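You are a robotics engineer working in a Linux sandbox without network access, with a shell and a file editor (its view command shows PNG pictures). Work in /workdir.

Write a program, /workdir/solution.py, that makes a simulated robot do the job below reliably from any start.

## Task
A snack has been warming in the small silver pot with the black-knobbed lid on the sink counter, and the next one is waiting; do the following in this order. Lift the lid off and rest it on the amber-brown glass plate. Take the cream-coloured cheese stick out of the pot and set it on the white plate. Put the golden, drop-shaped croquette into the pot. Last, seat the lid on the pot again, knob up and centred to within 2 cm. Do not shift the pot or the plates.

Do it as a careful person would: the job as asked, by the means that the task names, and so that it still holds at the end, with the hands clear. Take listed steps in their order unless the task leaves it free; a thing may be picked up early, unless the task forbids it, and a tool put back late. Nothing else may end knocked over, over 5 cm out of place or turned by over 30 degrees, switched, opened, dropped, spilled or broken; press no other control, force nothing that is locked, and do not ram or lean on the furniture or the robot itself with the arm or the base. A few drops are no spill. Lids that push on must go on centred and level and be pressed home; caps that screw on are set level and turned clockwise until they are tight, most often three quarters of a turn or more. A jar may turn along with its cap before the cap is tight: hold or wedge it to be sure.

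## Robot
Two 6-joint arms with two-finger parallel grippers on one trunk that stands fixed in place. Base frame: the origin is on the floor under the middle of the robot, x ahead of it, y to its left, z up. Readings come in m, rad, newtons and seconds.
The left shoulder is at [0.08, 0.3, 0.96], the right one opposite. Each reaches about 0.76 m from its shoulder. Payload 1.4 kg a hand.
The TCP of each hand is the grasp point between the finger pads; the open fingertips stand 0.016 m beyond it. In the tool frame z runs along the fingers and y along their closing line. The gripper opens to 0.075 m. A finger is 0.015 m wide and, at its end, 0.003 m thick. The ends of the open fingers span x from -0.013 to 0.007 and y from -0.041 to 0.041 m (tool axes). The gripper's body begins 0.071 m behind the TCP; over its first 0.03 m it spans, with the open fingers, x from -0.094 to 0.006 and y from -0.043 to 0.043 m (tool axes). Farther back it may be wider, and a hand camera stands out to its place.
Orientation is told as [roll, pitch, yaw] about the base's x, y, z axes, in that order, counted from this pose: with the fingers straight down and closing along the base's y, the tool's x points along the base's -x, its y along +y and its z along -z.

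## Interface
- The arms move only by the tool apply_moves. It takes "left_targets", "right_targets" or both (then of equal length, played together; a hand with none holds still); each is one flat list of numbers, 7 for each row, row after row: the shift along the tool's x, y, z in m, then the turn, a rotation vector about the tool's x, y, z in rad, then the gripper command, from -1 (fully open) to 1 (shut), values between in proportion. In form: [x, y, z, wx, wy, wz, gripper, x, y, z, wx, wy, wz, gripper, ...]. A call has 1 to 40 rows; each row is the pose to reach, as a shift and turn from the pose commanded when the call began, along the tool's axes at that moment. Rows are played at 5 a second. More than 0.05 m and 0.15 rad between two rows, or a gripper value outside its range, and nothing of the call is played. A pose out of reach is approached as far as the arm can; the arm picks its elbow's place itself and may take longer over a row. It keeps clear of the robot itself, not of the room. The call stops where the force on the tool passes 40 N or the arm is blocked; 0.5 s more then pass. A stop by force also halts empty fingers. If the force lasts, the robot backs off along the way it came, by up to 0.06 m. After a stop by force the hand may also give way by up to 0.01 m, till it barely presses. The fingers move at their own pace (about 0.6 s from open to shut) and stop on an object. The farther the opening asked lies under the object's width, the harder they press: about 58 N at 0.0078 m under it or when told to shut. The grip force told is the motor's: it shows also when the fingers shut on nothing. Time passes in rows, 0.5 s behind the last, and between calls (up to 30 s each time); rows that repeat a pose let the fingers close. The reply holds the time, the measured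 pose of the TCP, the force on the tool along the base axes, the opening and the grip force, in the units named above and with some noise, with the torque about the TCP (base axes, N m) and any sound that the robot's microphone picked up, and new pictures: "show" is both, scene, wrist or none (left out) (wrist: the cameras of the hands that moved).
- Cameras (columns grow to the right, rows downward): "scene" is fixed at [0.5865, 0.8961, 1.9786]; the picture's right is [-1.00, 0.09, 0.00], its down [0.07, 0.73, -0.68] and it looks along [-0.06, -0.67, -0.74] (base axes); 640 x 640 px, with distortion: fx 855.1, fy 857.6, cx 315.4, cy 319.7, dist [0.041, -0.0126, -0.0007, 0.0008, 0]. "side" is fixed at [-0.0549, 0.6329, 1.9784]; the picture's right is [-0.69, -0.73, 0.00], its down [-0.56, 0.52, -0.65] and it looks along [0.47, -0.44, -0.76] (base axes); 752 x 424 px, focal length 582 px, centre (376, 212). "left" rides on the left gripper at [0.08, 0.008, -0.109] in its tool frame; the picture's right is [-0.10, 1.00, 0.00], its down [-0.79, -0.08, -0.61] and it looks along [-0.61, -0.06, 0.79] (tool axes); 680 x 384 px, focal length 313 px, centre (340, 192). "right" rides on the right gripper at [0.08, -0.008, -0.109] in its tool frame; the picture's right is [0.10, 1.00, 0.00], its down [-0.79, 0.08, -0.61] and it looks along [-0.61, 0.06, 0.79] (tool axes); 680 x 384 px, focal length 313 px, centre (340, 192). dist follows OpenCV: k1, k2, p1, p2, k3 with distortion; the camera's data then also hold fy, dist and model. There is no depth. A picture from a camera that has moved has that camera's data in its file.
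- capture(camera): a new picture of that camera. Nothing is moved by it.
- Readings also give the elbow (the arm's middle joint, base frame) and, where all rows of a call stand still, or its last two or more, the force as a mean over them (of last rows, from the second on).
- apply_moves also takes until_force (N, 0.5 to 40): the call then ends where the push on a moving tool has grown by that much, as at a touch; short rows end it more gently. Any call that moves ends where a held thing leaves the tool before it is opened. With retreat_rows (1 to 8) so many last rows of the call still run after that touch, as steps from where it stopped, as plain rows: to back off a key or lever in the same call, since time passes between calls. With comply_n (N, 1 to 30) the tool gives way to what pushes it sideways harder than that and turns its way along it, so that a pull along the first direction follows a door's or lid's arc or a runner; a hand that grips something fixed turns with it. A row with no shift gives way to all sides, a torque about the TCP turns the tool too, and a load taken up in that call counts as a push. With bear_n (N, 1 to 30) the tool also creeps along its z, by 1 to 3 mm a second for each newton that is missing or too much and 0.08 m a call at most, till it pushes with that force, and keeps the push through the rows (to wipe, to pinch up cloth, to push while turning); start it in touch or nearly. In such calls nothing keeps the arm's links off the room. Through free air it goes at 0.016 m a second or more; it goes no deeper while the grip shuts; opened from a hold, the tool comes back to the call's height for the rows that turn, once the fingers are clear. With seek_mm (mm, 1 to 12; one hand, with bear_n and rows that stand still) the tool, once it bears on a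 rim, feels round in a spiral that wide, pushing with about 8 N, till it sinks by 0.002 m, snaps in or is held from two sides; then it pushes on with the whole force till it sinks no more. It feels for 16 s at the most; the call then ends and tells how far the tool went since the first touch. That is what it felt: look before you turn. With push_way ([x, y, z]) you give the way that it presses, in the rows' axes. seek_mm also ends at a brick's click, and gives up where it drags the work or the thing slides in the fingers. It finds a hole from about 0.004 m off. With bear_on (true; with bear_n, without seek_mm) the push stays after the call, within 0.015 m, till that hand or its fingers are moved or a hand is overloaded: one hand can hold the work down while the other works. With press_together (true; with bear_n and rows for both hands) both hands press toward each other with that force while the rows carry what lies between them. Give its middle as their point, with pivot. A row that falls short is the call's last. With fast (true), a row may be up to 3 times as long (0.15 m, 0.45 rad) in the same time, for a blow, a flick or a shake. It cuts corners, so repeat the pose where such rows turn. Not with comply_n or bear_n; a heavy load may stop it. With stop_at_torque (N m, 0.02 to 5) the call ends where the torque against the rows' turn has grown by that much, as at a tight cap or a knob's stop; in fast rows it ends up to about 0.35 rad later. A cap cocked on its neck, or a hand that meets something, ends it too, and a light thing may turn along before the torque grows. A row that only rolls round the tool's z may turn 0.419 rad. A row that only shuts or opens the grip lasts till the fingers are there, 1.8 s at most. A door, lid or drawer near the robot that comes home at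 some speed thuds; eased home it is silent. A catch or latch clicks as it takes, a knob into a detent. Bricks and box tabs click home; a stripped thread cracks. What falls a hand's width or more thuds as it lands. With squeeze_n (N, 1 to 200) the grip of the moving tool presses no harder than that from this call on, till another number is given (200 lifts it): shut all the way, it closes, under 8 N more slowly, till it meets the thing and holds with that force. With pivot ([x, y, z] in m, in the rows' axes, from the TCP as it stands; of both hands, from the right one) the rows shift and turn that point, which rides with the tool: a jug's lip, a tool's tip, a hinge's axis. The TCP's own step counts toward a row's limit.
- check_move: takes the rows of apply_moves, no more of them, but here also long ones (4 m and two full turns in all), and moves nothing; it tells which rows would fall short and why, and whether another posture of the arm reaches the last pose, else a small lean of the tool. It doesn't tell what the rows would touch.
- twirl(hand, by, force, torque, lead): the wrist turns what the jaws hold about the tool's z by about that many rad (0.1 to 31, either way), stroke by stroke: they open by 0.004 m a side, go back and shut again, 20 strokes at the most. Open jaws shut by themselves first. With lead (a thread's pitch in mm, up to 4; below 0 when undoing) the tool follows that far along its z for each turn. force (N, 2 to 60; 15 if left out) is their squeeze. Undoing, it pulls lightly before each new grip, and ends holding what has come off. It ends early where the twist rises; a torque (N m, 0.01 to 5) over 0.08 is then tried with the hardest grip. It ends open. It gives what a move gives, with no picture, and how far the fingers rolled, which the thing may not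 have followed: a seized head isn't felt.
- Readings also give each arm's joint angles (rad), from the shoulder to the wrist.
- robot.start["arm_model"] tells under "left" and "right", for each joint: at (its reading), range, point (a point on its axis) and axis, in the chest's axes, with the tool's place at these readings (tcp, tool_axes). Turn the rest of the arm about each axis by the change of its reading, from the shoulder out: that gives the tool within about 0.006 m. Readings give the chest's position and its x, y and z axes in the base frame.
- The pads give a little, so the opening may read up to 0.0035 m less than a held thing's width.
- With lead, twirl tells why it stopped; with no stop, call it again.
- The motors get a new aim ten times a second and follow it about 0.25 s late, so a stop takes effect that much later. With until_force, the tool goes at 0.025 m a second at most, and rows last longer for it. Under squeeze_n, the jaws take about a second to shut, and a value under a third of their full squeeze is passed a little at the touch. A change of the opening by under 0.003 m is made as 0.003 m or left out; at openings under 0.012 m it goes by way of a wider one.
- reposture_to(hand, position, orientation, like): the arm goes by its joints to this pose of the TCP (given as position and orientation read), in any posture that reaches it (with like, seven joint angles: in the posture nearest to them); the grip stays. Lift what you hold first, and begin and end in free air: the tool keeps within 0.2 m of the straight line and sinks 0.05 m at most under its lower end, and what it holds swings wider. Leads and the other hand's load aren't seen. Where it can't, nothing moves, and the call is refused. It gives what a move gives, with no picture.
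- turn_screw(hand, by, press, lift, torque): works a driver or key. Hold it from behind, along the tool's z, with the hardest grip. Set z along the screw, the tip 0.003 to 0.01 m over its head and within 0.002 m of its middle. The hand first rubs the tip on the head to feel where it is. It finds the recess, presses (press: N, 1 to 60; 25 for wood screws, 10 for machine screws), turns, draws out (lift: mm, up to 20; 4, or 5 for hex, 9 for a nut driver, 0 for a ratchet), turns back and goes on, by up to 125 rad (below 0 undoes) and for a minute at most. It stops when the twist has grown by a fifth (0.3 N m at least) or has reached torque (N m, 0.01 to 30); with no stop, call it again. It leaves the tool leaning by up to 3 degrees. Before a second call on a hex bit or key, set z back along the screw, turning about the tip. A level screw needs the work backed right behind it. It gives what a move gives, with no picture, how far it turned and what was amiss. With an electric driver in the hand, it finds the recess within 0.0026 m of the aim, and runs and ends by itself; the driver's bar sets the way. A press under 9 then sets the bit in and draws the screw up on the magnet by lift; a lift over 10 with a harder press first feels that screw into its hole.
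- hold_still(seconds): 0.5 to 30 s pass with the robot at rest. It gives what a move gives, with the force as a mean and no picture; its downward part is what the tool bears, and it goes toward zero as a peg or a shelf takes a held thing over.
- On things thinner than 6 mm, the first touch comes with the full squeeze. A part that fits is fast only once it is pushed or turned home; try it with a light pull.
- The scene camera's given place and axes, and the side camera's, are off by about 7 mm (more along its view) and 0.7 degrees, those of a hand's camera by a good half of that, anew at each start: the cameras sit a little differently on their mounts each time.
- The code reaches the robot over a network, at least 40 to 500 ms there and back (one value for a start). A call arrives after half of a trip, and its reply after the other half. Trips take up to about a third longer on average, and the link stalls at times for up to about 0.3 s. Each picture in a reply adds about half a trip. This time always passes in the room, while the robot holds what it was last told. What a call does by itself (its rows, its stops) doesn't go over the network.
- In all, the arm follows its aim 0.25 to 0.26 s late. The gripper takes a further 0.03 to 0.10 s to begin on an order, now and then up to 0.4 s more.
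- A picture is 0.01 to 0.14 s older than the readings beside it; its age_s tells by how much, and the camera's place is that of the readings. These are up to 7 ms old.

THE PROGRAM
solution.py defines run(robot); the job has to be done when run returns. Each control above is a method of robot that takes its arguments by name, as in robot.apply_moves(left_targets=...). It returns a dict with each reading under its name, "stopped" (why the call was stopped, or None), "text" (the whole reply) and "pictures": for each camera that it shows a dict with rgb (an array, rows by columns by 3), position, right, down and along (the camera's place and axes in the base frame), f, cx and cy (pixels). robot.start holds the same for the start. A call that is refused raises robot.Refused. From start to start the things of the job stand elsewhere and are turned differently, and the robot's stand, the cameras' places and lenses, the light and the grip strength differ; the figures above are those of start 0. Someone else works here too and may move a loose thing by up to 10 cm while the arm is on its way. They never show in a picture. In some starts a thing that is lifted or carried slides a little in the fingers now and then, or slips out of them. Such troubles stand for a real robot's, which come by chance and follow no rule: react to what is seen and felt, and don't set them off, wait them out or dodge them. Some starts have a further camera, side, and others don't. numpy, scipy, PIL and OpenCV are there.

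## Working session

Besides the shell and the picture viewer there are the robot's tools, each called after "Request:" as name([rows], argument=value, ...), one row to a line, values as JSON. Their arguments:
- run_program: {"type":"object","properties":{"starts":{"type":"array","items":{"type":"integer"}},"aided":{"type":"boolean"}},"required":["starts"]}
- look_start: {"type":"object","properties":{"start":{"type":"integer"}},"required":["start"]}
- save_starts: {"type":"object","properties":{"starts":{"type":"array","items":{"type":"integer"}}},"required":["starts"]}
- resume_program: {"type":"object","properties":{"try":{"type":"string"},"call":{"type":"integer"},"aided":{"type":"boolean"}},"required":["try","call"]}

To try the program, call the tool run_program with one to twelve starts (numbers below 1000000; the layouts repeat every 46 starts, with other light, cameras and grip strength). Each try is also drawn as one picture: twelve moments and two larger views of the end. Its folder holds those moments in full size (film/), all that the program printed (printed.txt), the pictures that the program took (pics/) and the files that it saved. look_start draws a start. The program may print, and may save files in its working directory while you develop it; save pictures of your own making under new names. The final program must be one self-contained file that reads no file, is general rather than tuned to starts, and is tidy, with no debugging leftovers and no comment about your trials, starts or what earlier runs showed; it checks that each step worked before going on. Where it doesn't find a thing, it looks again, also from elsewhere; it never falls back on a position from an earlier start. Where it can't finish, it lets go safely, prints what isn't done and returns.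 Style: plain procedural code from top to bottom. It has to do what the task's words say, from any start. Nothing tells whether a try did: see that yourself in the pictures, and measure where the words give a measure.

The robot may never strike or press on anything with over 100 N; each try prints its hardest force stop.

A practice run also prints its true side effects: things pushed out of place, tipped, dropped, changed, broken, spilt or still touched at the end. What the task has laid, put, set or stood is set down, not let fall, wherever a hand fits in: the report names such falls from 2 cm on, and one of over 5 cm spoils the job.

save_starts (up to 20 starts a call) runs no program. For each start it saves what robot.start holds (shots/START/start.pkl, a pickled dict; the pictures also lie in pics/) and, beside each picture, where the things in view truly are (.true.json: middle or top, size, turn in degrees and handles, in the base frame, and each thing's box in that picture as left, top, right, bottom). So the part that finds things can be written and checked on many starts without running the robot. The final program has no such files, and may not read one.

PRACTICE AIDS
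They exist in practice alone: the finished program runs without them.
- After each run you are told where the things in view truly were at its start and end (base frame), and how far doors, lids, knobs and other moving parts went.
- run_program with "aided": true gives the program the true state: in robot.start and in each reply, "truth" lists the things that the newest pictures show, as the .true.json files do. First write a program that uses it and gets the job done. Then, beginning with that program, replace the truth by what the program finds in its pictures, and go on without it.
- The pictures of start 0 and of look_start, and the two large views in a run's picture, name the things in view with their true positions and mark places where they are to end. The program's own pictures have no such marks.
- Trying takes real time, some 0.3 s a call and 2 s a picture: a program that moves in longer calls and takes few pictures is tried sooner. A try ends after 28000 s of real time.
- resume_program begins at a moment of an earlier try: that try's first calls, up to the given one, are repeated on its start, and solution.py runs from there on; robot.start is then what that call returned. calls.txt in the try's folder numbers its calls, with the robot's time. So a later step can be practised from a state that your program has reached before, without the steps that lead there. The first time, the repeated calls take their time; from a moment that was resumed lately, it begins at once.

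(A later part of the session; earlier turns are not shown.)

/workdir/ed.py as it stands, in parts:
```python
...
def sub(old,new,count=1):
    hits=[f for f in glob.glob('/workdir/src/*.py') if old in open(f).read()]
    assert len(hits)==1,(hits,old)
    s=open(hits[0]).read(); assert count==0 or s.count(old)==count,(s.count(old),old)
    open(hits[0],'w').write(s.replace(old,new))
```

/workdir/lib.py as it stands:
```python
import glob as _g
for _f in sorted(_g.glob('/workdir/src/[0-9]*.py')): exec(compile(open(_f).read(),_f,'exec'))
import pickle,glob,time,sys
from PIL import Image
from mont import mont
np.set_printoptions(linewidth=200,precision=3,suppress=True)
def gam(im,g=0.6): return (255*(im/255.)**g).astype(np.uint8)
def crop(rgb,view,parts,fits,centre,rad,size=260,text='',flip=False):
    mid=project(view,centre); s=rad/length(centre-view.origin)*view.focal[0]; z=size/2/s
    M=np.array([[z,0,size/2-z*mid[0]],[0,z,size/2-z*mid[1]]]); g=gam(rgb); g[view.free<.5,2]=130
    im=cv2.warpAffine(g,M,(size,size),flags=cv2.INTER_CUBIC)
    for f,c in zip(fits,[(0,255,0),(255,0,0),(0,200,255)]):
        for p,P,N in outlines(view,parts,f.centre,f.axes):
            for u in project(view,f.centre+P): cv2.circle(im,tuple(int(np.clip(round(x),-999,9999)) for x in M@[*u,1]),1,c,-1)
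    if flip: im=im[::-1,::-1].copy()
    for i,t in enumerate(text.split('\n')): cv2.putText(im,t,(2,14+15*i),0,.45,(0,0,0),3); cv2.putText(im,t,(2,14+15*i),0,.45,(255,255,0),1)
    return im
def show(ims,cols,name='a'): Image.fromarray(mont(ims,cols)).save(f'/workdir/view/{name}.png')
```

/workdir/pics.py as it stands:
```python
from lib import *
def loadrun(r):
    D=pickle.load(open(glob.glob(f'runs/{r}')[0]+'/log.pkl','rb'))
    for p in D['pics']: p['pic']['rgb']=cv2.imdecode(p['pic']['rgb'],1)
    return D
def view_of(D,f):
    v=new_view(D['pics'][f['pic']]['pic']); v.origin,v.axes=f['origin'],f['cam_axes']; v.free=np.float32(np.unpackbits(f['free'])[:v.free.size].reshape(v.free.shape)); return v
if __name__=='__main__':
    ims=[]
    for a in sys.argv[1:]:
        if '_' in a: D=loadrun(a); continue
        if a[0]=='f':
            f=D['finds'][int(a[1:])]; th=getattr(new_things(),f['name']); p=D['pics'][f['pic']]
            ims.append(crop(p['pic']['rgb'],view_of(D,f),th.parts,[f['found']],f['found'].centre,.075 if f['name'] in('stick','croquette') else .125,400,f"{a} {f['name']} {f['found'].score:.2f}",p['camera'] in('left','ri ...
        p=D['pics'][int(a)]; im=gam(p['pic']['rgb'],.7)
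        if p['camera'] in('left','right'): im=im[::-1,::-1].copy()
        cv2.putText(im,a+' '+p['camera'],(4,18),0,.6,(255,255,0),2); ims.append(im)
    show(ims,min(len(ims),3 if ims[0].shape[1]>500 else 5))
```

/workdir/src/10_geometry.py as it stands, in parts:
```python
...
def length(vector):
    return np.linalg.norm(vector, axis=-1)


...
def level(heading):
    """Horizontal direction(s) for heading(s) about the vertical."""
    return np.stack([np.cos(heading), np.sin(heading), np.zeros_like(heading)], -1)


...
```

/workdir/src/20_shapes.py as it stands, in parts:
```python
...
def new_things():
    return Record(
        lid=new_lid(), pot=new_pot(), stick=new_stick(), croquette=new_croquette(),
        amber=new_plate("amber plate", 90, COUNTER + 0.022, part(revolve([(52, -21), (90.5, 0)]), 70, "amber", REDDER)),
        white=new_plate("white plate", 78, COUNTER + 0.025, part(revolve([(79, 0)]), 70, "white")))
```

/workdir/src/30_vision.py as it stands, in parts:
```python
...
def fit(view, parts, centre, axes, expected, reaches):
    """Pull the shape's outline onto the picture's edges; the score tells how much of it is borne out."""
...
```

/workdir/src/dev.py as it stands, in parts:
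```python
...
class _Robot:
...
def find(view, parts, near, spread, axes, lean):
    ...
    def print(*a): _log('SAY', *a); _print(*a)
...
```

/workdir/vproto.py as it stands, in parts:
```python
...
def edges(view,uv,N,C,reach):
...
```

View /workdir/view/a.png

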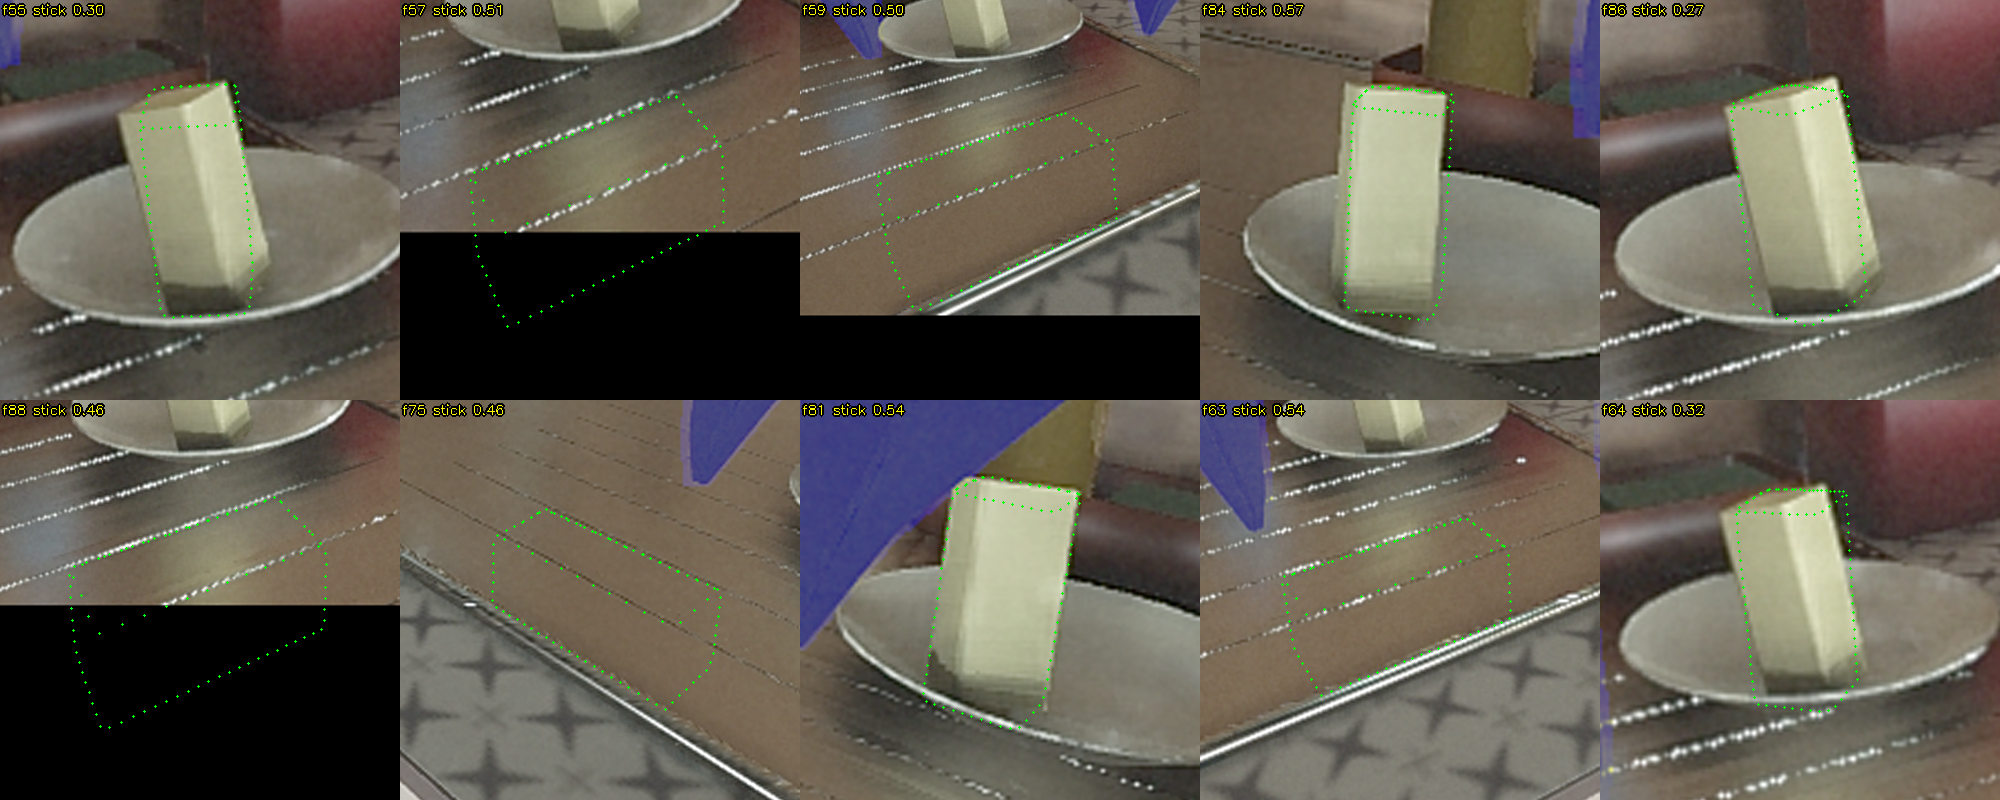

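```bash
cd /workdir && cat ed.py && cat > /tmp/e1.py <<'EOF'
from ed import sub
sub('''    return Record(centre=centre, axes=axes, expected=expected, shown=visible.mean(),
                  score=tint * borne_out.mean() / max(visible.mean(), 0.35))
''','''    found, possible = (np.sqrt(abs(np.linalg.det(normals.T * weights @ normals))) for weights in (borne_out, visible))
    return Record(centre=centre, axes=axes, expected=expected, shown=visible.mean(),
                  score=tint * found / (possible + 1e-6) * min(visible.mean() / 0.35, 1))
''')
sub('''    """Pull the shape's outline onto the picture's edges; the score tells how much of it is borne out."""
''','''    """Pull the shape's outline onto the picture's edges.

    The score tells how much of the outline is borne out; edges that all run the same way count for little.
    """
''')
EOF
python /tmp/e1.py 2>&1 || (cp /tmp/e1.py e1.py && python e1.py; rm e1.py); cat > t_score.py <<'EOF'
# re-score logged fits with the present fit() (no search)
from pics import *
from multiprocessing import Pool
import collections
OFF={'lid':.0175,'pot':.038,'croquette':.01,'stick':-.0005,'amber':-.010,'white':-.011}
def one(r):
    try: D=loadrun(r.split('/')[1])
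    except Exception: return []
    out=[]; things=new_things()
    for i,f in enumerate(D['finds']):
        p=D['pics'][f['pic']]
        if f['name'] not in OFF or f['name'] not in p['truth'] or 'check_load' in f['who'] and f['name'] in('stick','croquette'): continue
        T=np.array(p['truth'][f['name']]['centre']); g=f['found']
        if g.score<.25: continue
        h=fit(view_of(D,f),getattr(things,f['name']).parts,g.centre,g.axes,g.expected,(1.5,))
        e=1000*(g.centre+OFF[f['name']]*g.axes[:,2]-T)
        out.append((r.split('/')[1],i,f['name'],'hand' if p['arm'] else 'fixed',length(e[:2])<40,g.score,h.score,g.shown))
    return out
with Pool(2) as P: R=sum(P.map(one,sorted(glob.glob('runs/'+sys.argv[1])),1),[])
G=collections.defaultdict(list)
for r in R: G[r[2:5]].append(r)
for k in sorted(G):
    a=np.array([r[5:7] for r in G[k]]); q=[0,5,50] if k[2] else [50,90,100]
    print(k[:2],bool(k[2]),len(a),np.percentile(a[:,0],q).round(2),'->',np.percentile(a[:,1],q).round(2),' '.join(f'{r[0][1:3]}.{r[0][9:]}:f{r[1]}:{r[5]:.2f}>{r[6]:.2f}' for r in G[k] if k[2] and r[6]<r[5]-.05 and r[6]<.55)[:300])
EOF
time OMP_NUM_THREADS=1 python t_score.py '01[789]*'
```

```text
import glob
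def sub(old,new,count=1):
    hits=[f for f in glob.glob('/workdir/src/*.py') if old in open(f).read()]
    assert len(hits)==1,(hits,old)
    s=open(hits[0]).read(); assert count==0 or s.count(old)==count,(s.count(old),old)
    open(hits[0],'w').write(s.replace(old,new))
('amber', 'fixed') True 210 [0.28 0.39 0.67] -> [0.2  0.38 0.66] 18.48:f37:0.59>0.54 18.48:f39:0.29>0.20 19.77:f14:0.48>0.40
('amber', 'hand') True 109 [0.28 0.33 0.76] -> [0.12 0.24 0.76] 17.11:f15:0.28>0.22 17.20:f15:0.56>0.34 17.22:f15:0.46>0.28 17.8:f15:0.32>0.22 18.29:f15:0.43>0.26 18.32:f15:0.55>0.36 18.35:f15:0.48>0.41 18.47:f15:0.33>0.13 18.47:f29:0.32>0.12 18.50:f15:0.36>0.19 18.52:f15:0.53>0.42 18.53:f15:0.33>0.26 18.59:f15:0.53>0.33 19.32:f15:0.55>0.31 19.47:f15:0.33>0.12 1
('croquette', 'fixed') False 2 [0.35 0.35 0.35] -> [0.34 0.35 0.35] 
('croquette', 'fixed') True 72 [0.28 0.59 0.8 ] -> [0.26 0.58 0.79] 
('croquette', 'hand') True 80 [0.26 0.62 0.76] -> [0.23 0.6  0.76] 
('lid', 'fixed') True 72 [0.45 0.5  0.74] -> [0.45 0.49 0.74] 
('lid', 'hand') False 11 [0.3  0.38 0.42] -> [0.22 0.24 0.32] 
('lid', 'hand') True 375 [0.28 0.52 0.66] -> [0.27 0.53 0.67] 18.47:f20:0.59>0.53 18.48:f46:0.44>0.38 18.48:f95:0.36>0.30 19.54:f75:0.41>0.36
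('pot', 'fixed') False 5 [0.57 0.64 0.68] -> [0.54 0.63 0.66] 
('pot', 'fixed') True 268 [0.38 0.6  0.74] -> [0.37 0.58 0.73] 
('pot', 'hand') False 1 [0.28 0.28 0.28] -> [0.24 0.24 0.24] 
('pot', 'hand') True 562 [0.25 0.38 0.73] -> [0.12 0.38 0.71] 17.11:f90:0.35>0.26 17.12:f88:0.26>0.20 17.22:f67:0.49>0.34 17.24:f84:0.36>0.24 17.26:f83:0.27>0.14 18.29:f70:0.29>0.23 18.32:f68:0.28>0.18 18.34:f90:0.29>0.17 18.35:f65:0.61>0.49 19.51:f55:0.66>0.52 19.51:f63:0.33>0.12 19.56:f97:0.34>0.28 19.77:f78:0.64>0.48 19.79:f51:0.42>0.25 19.79:f148:0.60>0.53
('stick', 'fixed') False 12 [0.42 0.5  0.51] -> [0.39 0.46 0.48] 
('stick', 'fixed') True 24 [0.3  0.31 0.45] -> [0.24 0.26 0.43] 18.53:f57:0.36>0.26 18.53:f58:0.58>0.52 18.53:f183:0.35>0.26 19.96:f68:0.51>0.46 19.96:f73:0.38>0.24
('stick', 'hand') False 90 [0.5  0.58 0.7 ] -> [0.26 0.56 0.62] 
('stick', 'hand') True 162 [0.26 0.3  0.8 ] -> [0.04 0.28 0.79] 17.21:f40:0.39>0.04 18.53:f46:0.49>0.42 18.53:f53:0.29>0.20 18.59:f45:0.49>0.42 19.60:f84:0.57>0.36 19.96:f58:0.28>0.18 19.96:f63:0.37>0.25 19.96:f78:0.58>0.37
('white', 'fixed') True 238 [0.3  0.72 0.88] -> [0.31 0.71 0.88] 
('white', 'hand') False 1 [0.53 0.53 0.53] -> [0.29 0.29 0.29] 
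('white', 'hand') True 218 [0.32 0.56 0.92] -> [0.25 0.51 0.9 ] 17.11:f47:0.36>0.25 18.32:f33:0.64>0.53 18.32:f42:0.58>0.52 18.35:f46:0.46>0.33 18.59:f33:0.55>0.43 18.59:f57:0.59>0.44 19.58:f58:0.58>0.44 19.60:f53:0.81>0.38
real	0m23.569s
user	0m41.999s
sys	0m4.382s
```

```bash
cd /workdir && grep -n "np.linalg.det" src/*.py; cat >> t_score.py <<'EOF'
print([(r[0],r[1],r[2],round(r[6],2)) for r in R if not r[4] and r[6]>.4])
EOF
OMP_NUM_THREADS=1 python t_score.py '01[789]*' | tail -1
```

```text
src/30_vision.py:227:    found, possible = (np.sqrt(abs(np.linalg.det(normals.T * weights @ normals))) for weights in (borne_out, visible))
[('017_start21', 62, 'pot', np.float64(0.58)), ('017_start9', 63, 'pot', np.float64(0.42)), ('018_start35', 61, 'pot', np.float64(0.51)), ('018_start35', 62, 'pot', np.float64(0.54)), ('018_start48', 77, 'pot', np.float64(0.66)), ('018_start53', 82, 'stick', np.float64(0.4)), ('018_start53', 96, 'stick', np.float64(0.46)), ('018_start53', 98, 'stick', np.float64(0.42)), ('018_start53', 99, 'stick', np.float64(0.42)), ('018_start53', 128, 'stick', np.float64(0.45)), ('018_start53', 130, 'stick', np.float64(0.43)), ('019_start96', 66, 'stick', np.float64(0.48)), ('019_start96', 110, 'stick', np.float64(0.48)), ('019_start96', 111, 'stick', np.float64(0.44)), ('019_start96', 118, 'stick', np.float64(0.57)), ('019_start96', 119, 'stick', np.float64(0.56)), ('019_start96', 125, 'stick', np.float64(0.62)), ('019_start96', 126, 'stick', np.float64(0.59)), ('019_start96', 132, 'stick', np.float64(0.6)), ('019_start96', 133, 'stick', np.float64(0.62)), ('019_start96', 139, 'stick', np.float64(0.6)), ('019_start96', 140, 'stick', np.float64(0.62)), ('019_start96', 146, 'stick', np.float64(0.61)), ('019_start96', 153, 'stick', np.float64(0.58))]
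```

```bash
cd /workdir && OMP_NUM_THREADS=1 python pics.py 019_start96 f66 f110 f118 f125 f153 018_start53 f96 f128 017_start21 f62 018_start48 f77 017_start21 f40
```

```text
(no output)
```

View /workdir/view/a.png

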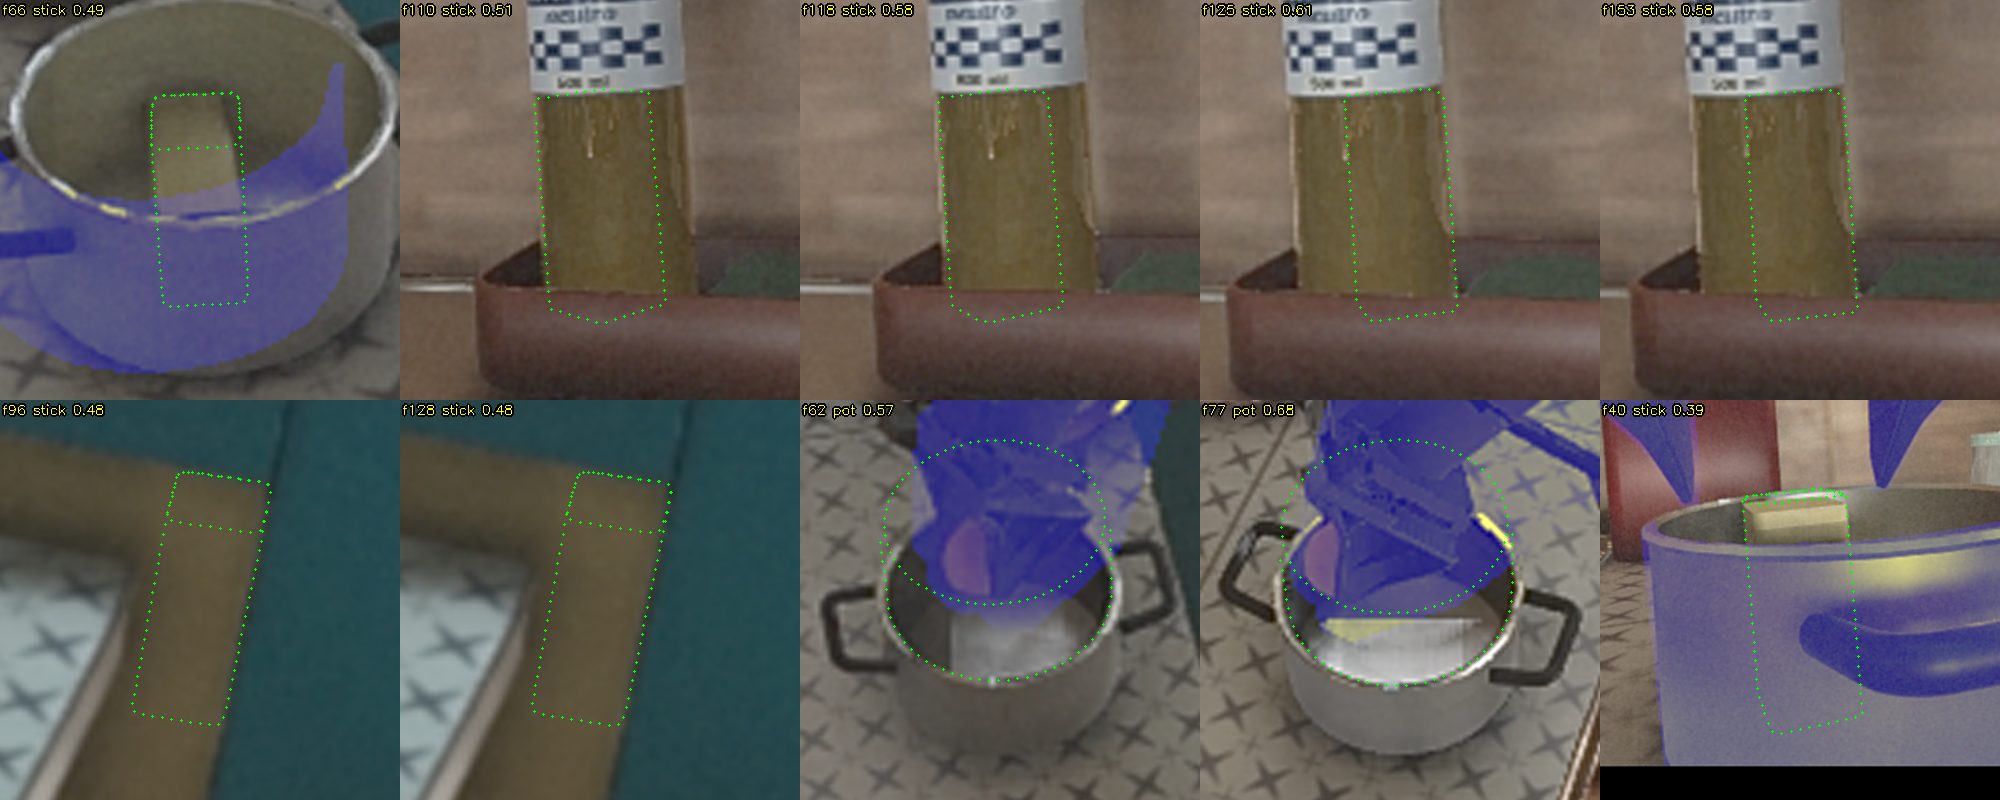

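```bash
cd /workdir && cat > t_watch.py <<'EOF'
from pics import *
from multiprocessing import Pool
import collections
def one(r):
    try: D=loadrun(r.split('/')[1])
    except Exception: return []
    out=[]; things=new_things(); rng=np.random.default_rng(0)
    for i,f in enumerate(D['finds']):
        p=D['pics'][f['pic']]
        if 'watch' not in f['who'] or f['spread'][0]<.1 or f['name'] not in('pot','amber','white'): continue
        v=view_of(D,f); th=getattr(things,f['name'])
        def loc(c): return fit(v,th.parts,c,np.eye(3),Record(centre=c,axes=np.eye(3),give=np.append([.002]*3,th.slack/2)),(4,3,2,1.5))
        t=time.process_time(); g=find(v,th.parts,f['near'],(.003,.003),f['axes'],f['lean']); t=time.process_time()-t
        c=f['near']+rng.uniform(.03,.1)*level(rng.uniform(0,6.3))
        h=find(v,th.parts,c,(.003,.003),f['axes'],f['lean'])
        out.append((r.split('/')[1],i,f['name'],p['camera'] if not p['arm'] else 'hand',g.score,length(g.centre-f['near']),h.score,length(h.centre-c),t))
    return out
with Pool(2) as P: R=sum(P.map(one,sorted(glob.glob('runs/'+sys.argv[1])),1),[])
G=collections.defaultdict(list)
for r in R: G[r[2:4]].append(r)
for k in sorted(G):
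    a=np.array([r[4:] for r in G[k]])
    print(k,len(a),'true',np.percentile(a[:,0],[0,5,50]).round(2),'dist',a[:,1].max().round(3),'false',np.percentile(a[:,2]*(a[:,3]<.01),[50,90,100]).round(2),'t',a[:,4].mean().round(2),' '.join(f'{r[0][1:3]}.{r[0][9:]}:f{r[1]}:{r[4]:.2f}' for r in G[k] if r[4]<.43)[:200])
EOF
time OMP_NUM_THREADS=1 python t_watch.py '01[789]*'
```

```text
('amber', 'hand') 2 true [0.07 0.07 0.1 ] dist 0.0 false [0. 0. 0.] t 0.09 17.20:f22:0.07 19.32:f22:0.13
('amber', 'scene') 31 true [0.   0.17 0.58] dist 0.0 false [0.   0.01 0.03] t 0.13 17.22:f21:0.37 17.24:f20:0.42 18.29:f20:0.39 18.34:f20:0.36 18.35:f20:0.39 18.48:f37:0.00 18.48:f39:0.03 18.53:f20:0.43 19.19:f20:0.34 19.56:f20:0.41 19.79:f20:0.31
('amber', 'side') 28 true [0.   0.01 0.49] dist 0.0 false [0.01 0.03 0.04] t 0.11 17.12:f21:0.30 17.22:f22:0.42 17.28:f21:0.03 17.9:f21:0.30 18.34:f21:0.43 18.48:f38:0.00 18.48:f40:0.00 18.52:f21:0.40 19.58:f35:0.43
('pot', 'hand') 62 true [0.39 0.53 0.65] dist 0.0 false [0.17 0.28 0.34] t 0.13 17.26:f79:0.39
('pot', 'scene') 61 true [0.46 0.57 0.72] dist 0.0 false [0.14 0.21 0.38] t 0.17 
('pot', 'side') 62 true [0.35 0.45 0.7 ] dist 0.0 false [0.16 0.22 0.27] t 0.14 17.21:f96:0.38 17.8:f57:0.37 17.9:f63:0.35
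('white', 'hand') 35 true [0.27 0.53 0.87] dist 0.0 false [0.13 0.22 0.35] t 0.11 18.59:f67:0.27
('white', 'scene') 33 true [0.63 0.81 0.91] dist 0.0 false [0.08 0.13 0.15] t 0.14 
('white', 'side') 34 true [0.62 0.74 0.89] dist 0.0 false [0.07 0.13 0.17] t 0.11 
real	0m57.144s
user	1m48.457s
sys	0m3.426s
```

```bash
cd /workdir && cat > t_x.py <<'EOF'
from pics import *
D=loadrun('019_start60'); th=new_things().stick; ims=[]
for i in (55,56,60,64,81,84,86,87,90,36):
    f=D['finds'][i]; p=D['pics'][f['pic']]; v=view_of(D,f)
    for s in (.12,.16):
        t=time.process_time(); g=find(v,th.parts,f['near'],f['spread'],f['axes'],np.array([s,s,.25]))
        print(i,s,'%.2f'%g.score,(1000*(g.centre-p['truth']['stick']['centre'])).round(),g.axes[:,2].round(2),'%.1f'%(time.process_time()-t),end=' | ')
    print()
EOF
OMP_NUM_THREADS=1 python t_x.py
```

```text
55 0.12 0.76 [-5.  2.  1.] [0.14 0.11 0.98] 0.3 | 55 0.16 0.79 [-5.  2.  2.] [0.16 0.11 0.98] 0.3 | 
56 0.12 0.76 [-3.  2.  1.] [0.15 0.1  0.98] 2.9 | 56 0.16 0.79 [-3.  2.  1.] [0.16 0.11 0.98] 3.0 | 
60 0.12 0.75 [10. -0. -2.] [0.12 0.12 0.99] 3.6 | 60 0.16 0.79 [-0.  4. -1.] [0.1  0.13 0.99] 3.6 | 
64 0.12 0.74 [1. 1. 1.] [0.17 0.1  0.98] 3.4 | 64 0.16 0.76 [-11.   6.   4.] [0.18 0.1  0.98] 3.4 | 
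81 0.12 0.57 [-6. -0. -0.] [0.05 0.06 1.  ] 3.7 | 81 0.16 0.58 [-7. -0.  0.] [0.08 0.07 0.99] 3.7 | 
84 0.12 0.56 [12. -1. -4.] [0.01 0.05 1.  ] 0.3 | 84 0.16 0.73 [ 3. -0. -0.] [0.15 0.08 0.99] 0.3 | 
86 0.12 0.72 [12. -6. -3.] [0.16 0.11 0.98] 0.3 | 86 0.16 0.73 [12. -5. -3.] [0.17 0.11 0.98] 0.3 | 
87 0.12 0.70 [ 8. -4. -2.] [0.16 0.11 0.98] 3.0 | 87 0.16 0.78 [ 5. -3. -2.] [0.1  0.13 0.99] 3.0 | 
90 0.12 0.79 [ 5.  0. -0.] [0.16 0.1  0.98] 3.4 | 90 0.16 0.80 [ 5.  0. -0.] [0.17 0.1  0.98] 3.3 | 
36 0.12 0.82 [-2.  4.  1.] [-0. -0.  1.] 0.4 | 36 0.16 0.82 [-2.  4.  1.] [-0. -0.  1.] 0.4 | 
```

```bash
cd /workdir && sed -n 154,190p runs/019_start60/log.txt | grep -v -e '^#[0-9]* pic' | sed -e 's/\[ */[/g' -e 's/  */ /g' | cut -c1-190
```

```text
 plan cheese stick -> white plate left cost 3.5 pitch 68 grip 0.024 handles 0 0.8s
#71 t=122 l pick/approach/travel 9 at [0.5533 -0.0302 1.0121] pitch 68 miss [-0.4 -1.5 5.9] lead [0. 0. 0.] F [0.7, 0.0, 3.6] gap 0.0561 0.1
 find47 pic26 left stick 0.90/0.83 [0.596 -0.0623 0.9607] axis [0.01 0.01 1. ] yaw 26 r0.03 err [2. 1.7 0.7] 0.3s
#73 t=125 l move_thing/pick/shift_straight 8 at [0.5915 -0.0568 0.9936] pitch 69 miss [0. 1.4 5.7] lead [0. 0. 0.] F [-6.5, 4.3, -1.2] gap 0.0561 0.0
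#74 t=126 l move_thing/pick/settle 3 at [0.592 -0.0574 0.9904] pitch 69 miss [0.5 0.8 4.5] lead [-0. -0.6 -2.3] F [-2.1, 0.9, -0.2] gap 0.0561 0.0
#75 t=127 l move_thing/pick/settle 3 at [0.5927 -0.0587 0.9883] pitch 69 miss [1.2 -0.5 2.4] lead [-0.2 -0.9 -4. ] F [-4.7, 1.6, -0.6] gap 0.0561 0.1
 TRUE stick [0.595, -0.061, 0.961] tilt 0 yaw -65.0 
#76 t=131 l move_thing/pick/set_opening 10 at [0.5925 -0.0591 0.9884] pitch 69 miss [1. -0.9 2.5] lead [-0.2 -0.9 -4. ] F [-1.0, 1.3, 0.9] gap 0.0367 2.7
 TRUE stick [0.593, -0.06, 0.97] tilt 1 yaw -65.0 
#77 t=133 l move_thing/pick/shift_straight 6 at [0.5907 -0.0577 0.999 ] pitch 67 miss [-1.9 1.5 -15.5] lead [0. 0. 0.] F [1.3, -0.7, -1.8] gap 0.0367 2.5
 TRUE stick [0.727, 0.013, 0.998] tilt 9 yaw -49.0 
#78 t=136 l move_thing/place/travel 12 at [0.7211 0.0177 1.0252] pitch 77 miss [-5.5 -1.2 -0.8] lead [0. 0. 0.] F [7.8, -3.1, 1.8] gap 0.0367 3.0
 TRUE stick [0.727, 0.013, 0.999] tilt 9 yaw -49.0 
 find48 pic29 right fingers 0.65/1.00 [-0.0032 0.0014 -0.0015] axis [0. 0. 1.] r0.01 0.2s
 find49 pic27 scene white 0.89/0.87 [0.77 0.0003 0.945 ] axis [-0.02 -0.01 1. ] r0.13 err [-2.8 1.4 0.5] 0.2s
 find50 pic28 side white 0.94/0.77 [0.7698 0.0002 0.945 ] axis [-0.02 -0.02 1. ] r0.13 err [-2.9 1.4 0.5] 0.2s
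 find51 pic29 right white 0.93/0.36 [0.7686 -0.0007 0.945 ] axis [-0.02 -0. 1. ] r0.13 err [-4.3 0.4 0.5] 0.2s
 find52 pic30 left other 0.79/0.77 [0.7292 0.0142 0.998 ] axis [-0.16 0.08 0.98] r0.01 0.2s
 find53 pic30 left white 0.81/0.36 [0.77 0.0004 0.9445] axis [-0.01 0.01 1. ] r0.01 err [-2.9 1.3 -0. ] 0.1s
 TRUE stick [0.728, 0.014, 0.994] tilt 9 yaw -49.0 
#83 t=139 l move_thing/place/travel 2 at [0.7226 0.019 1.0203] pitch 77 miss [-4.3 -0.6 -5. ] lead [0. 0. 0.] F [-5.4, 1.5, -1.9] gap 0.0367 2.9
 TRUE stick [0.728, 0.015, 0.978] tilt 7 yaw -48.0 
#84 t=140 l place/lower/shift_straight 4 at [0.7231 0.0193 1.0046] pitch 75 miss [-3.8 -0.2 -3.8] lead [0. 0. 0.] F [-11.9, 5.0, -2.6] gap 0.0367 2.7
 TRUE stick [0.733, 0.014, 0.975] tilt 8 yaw -48.0 
#85 t=142 l place/lower/settle 3 at [0.7278 0.0188 1.0012] pitch 76 miss [0.9 -0.9 0.8] lead [1.6 0.1 2.2] F [-7.5, 2.1, -1.0] gap 0.0367 2.9
 TRUE stick [0.745, 0.017, 0.967] tilt 12 yaw -54.0 
#86 t=143 l place/let_go/set_opening 5 at [0.728 0.0186 1.005 ] pitch 76 miss [1.1 -1.1 4.6] lead [1.6 0.1 2.2] F [-5.7, 2.7, -1.9] gap 0.0748 0.1
#87 t=146 l let_go/withdraw/shift_straight 11 at [0.6772 0.04 1.0365] pitch 75 miss [1.4 -0.7 -10.2] lead [0. 0. 0.] F [8.0, -2.8, 0.4] gap 0.0748 0.0
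#88 t=149 l check_outcome/inspect/travel 9 at [0.5396 0.0908 1.0923] pitch 45 miss [-0.4 1.4 2.6] lead [0. 0. 0.] F [-4.9, 3.3, -4.2] gap 0.0748 0.0
 find54 pic31 left fingers 0.72/1.00 [-0.0045 -0.0038 0.0007] axis [0. -0. 1.] r0.01 0.2s
 find55 pic31 left stick 0.30/1.00 [0.7384 0.02 0.9683] axis [-0.13 0.07 0.99] yaw -30 r0.05 err [-6.6 3. 1.3] 0.5s
```

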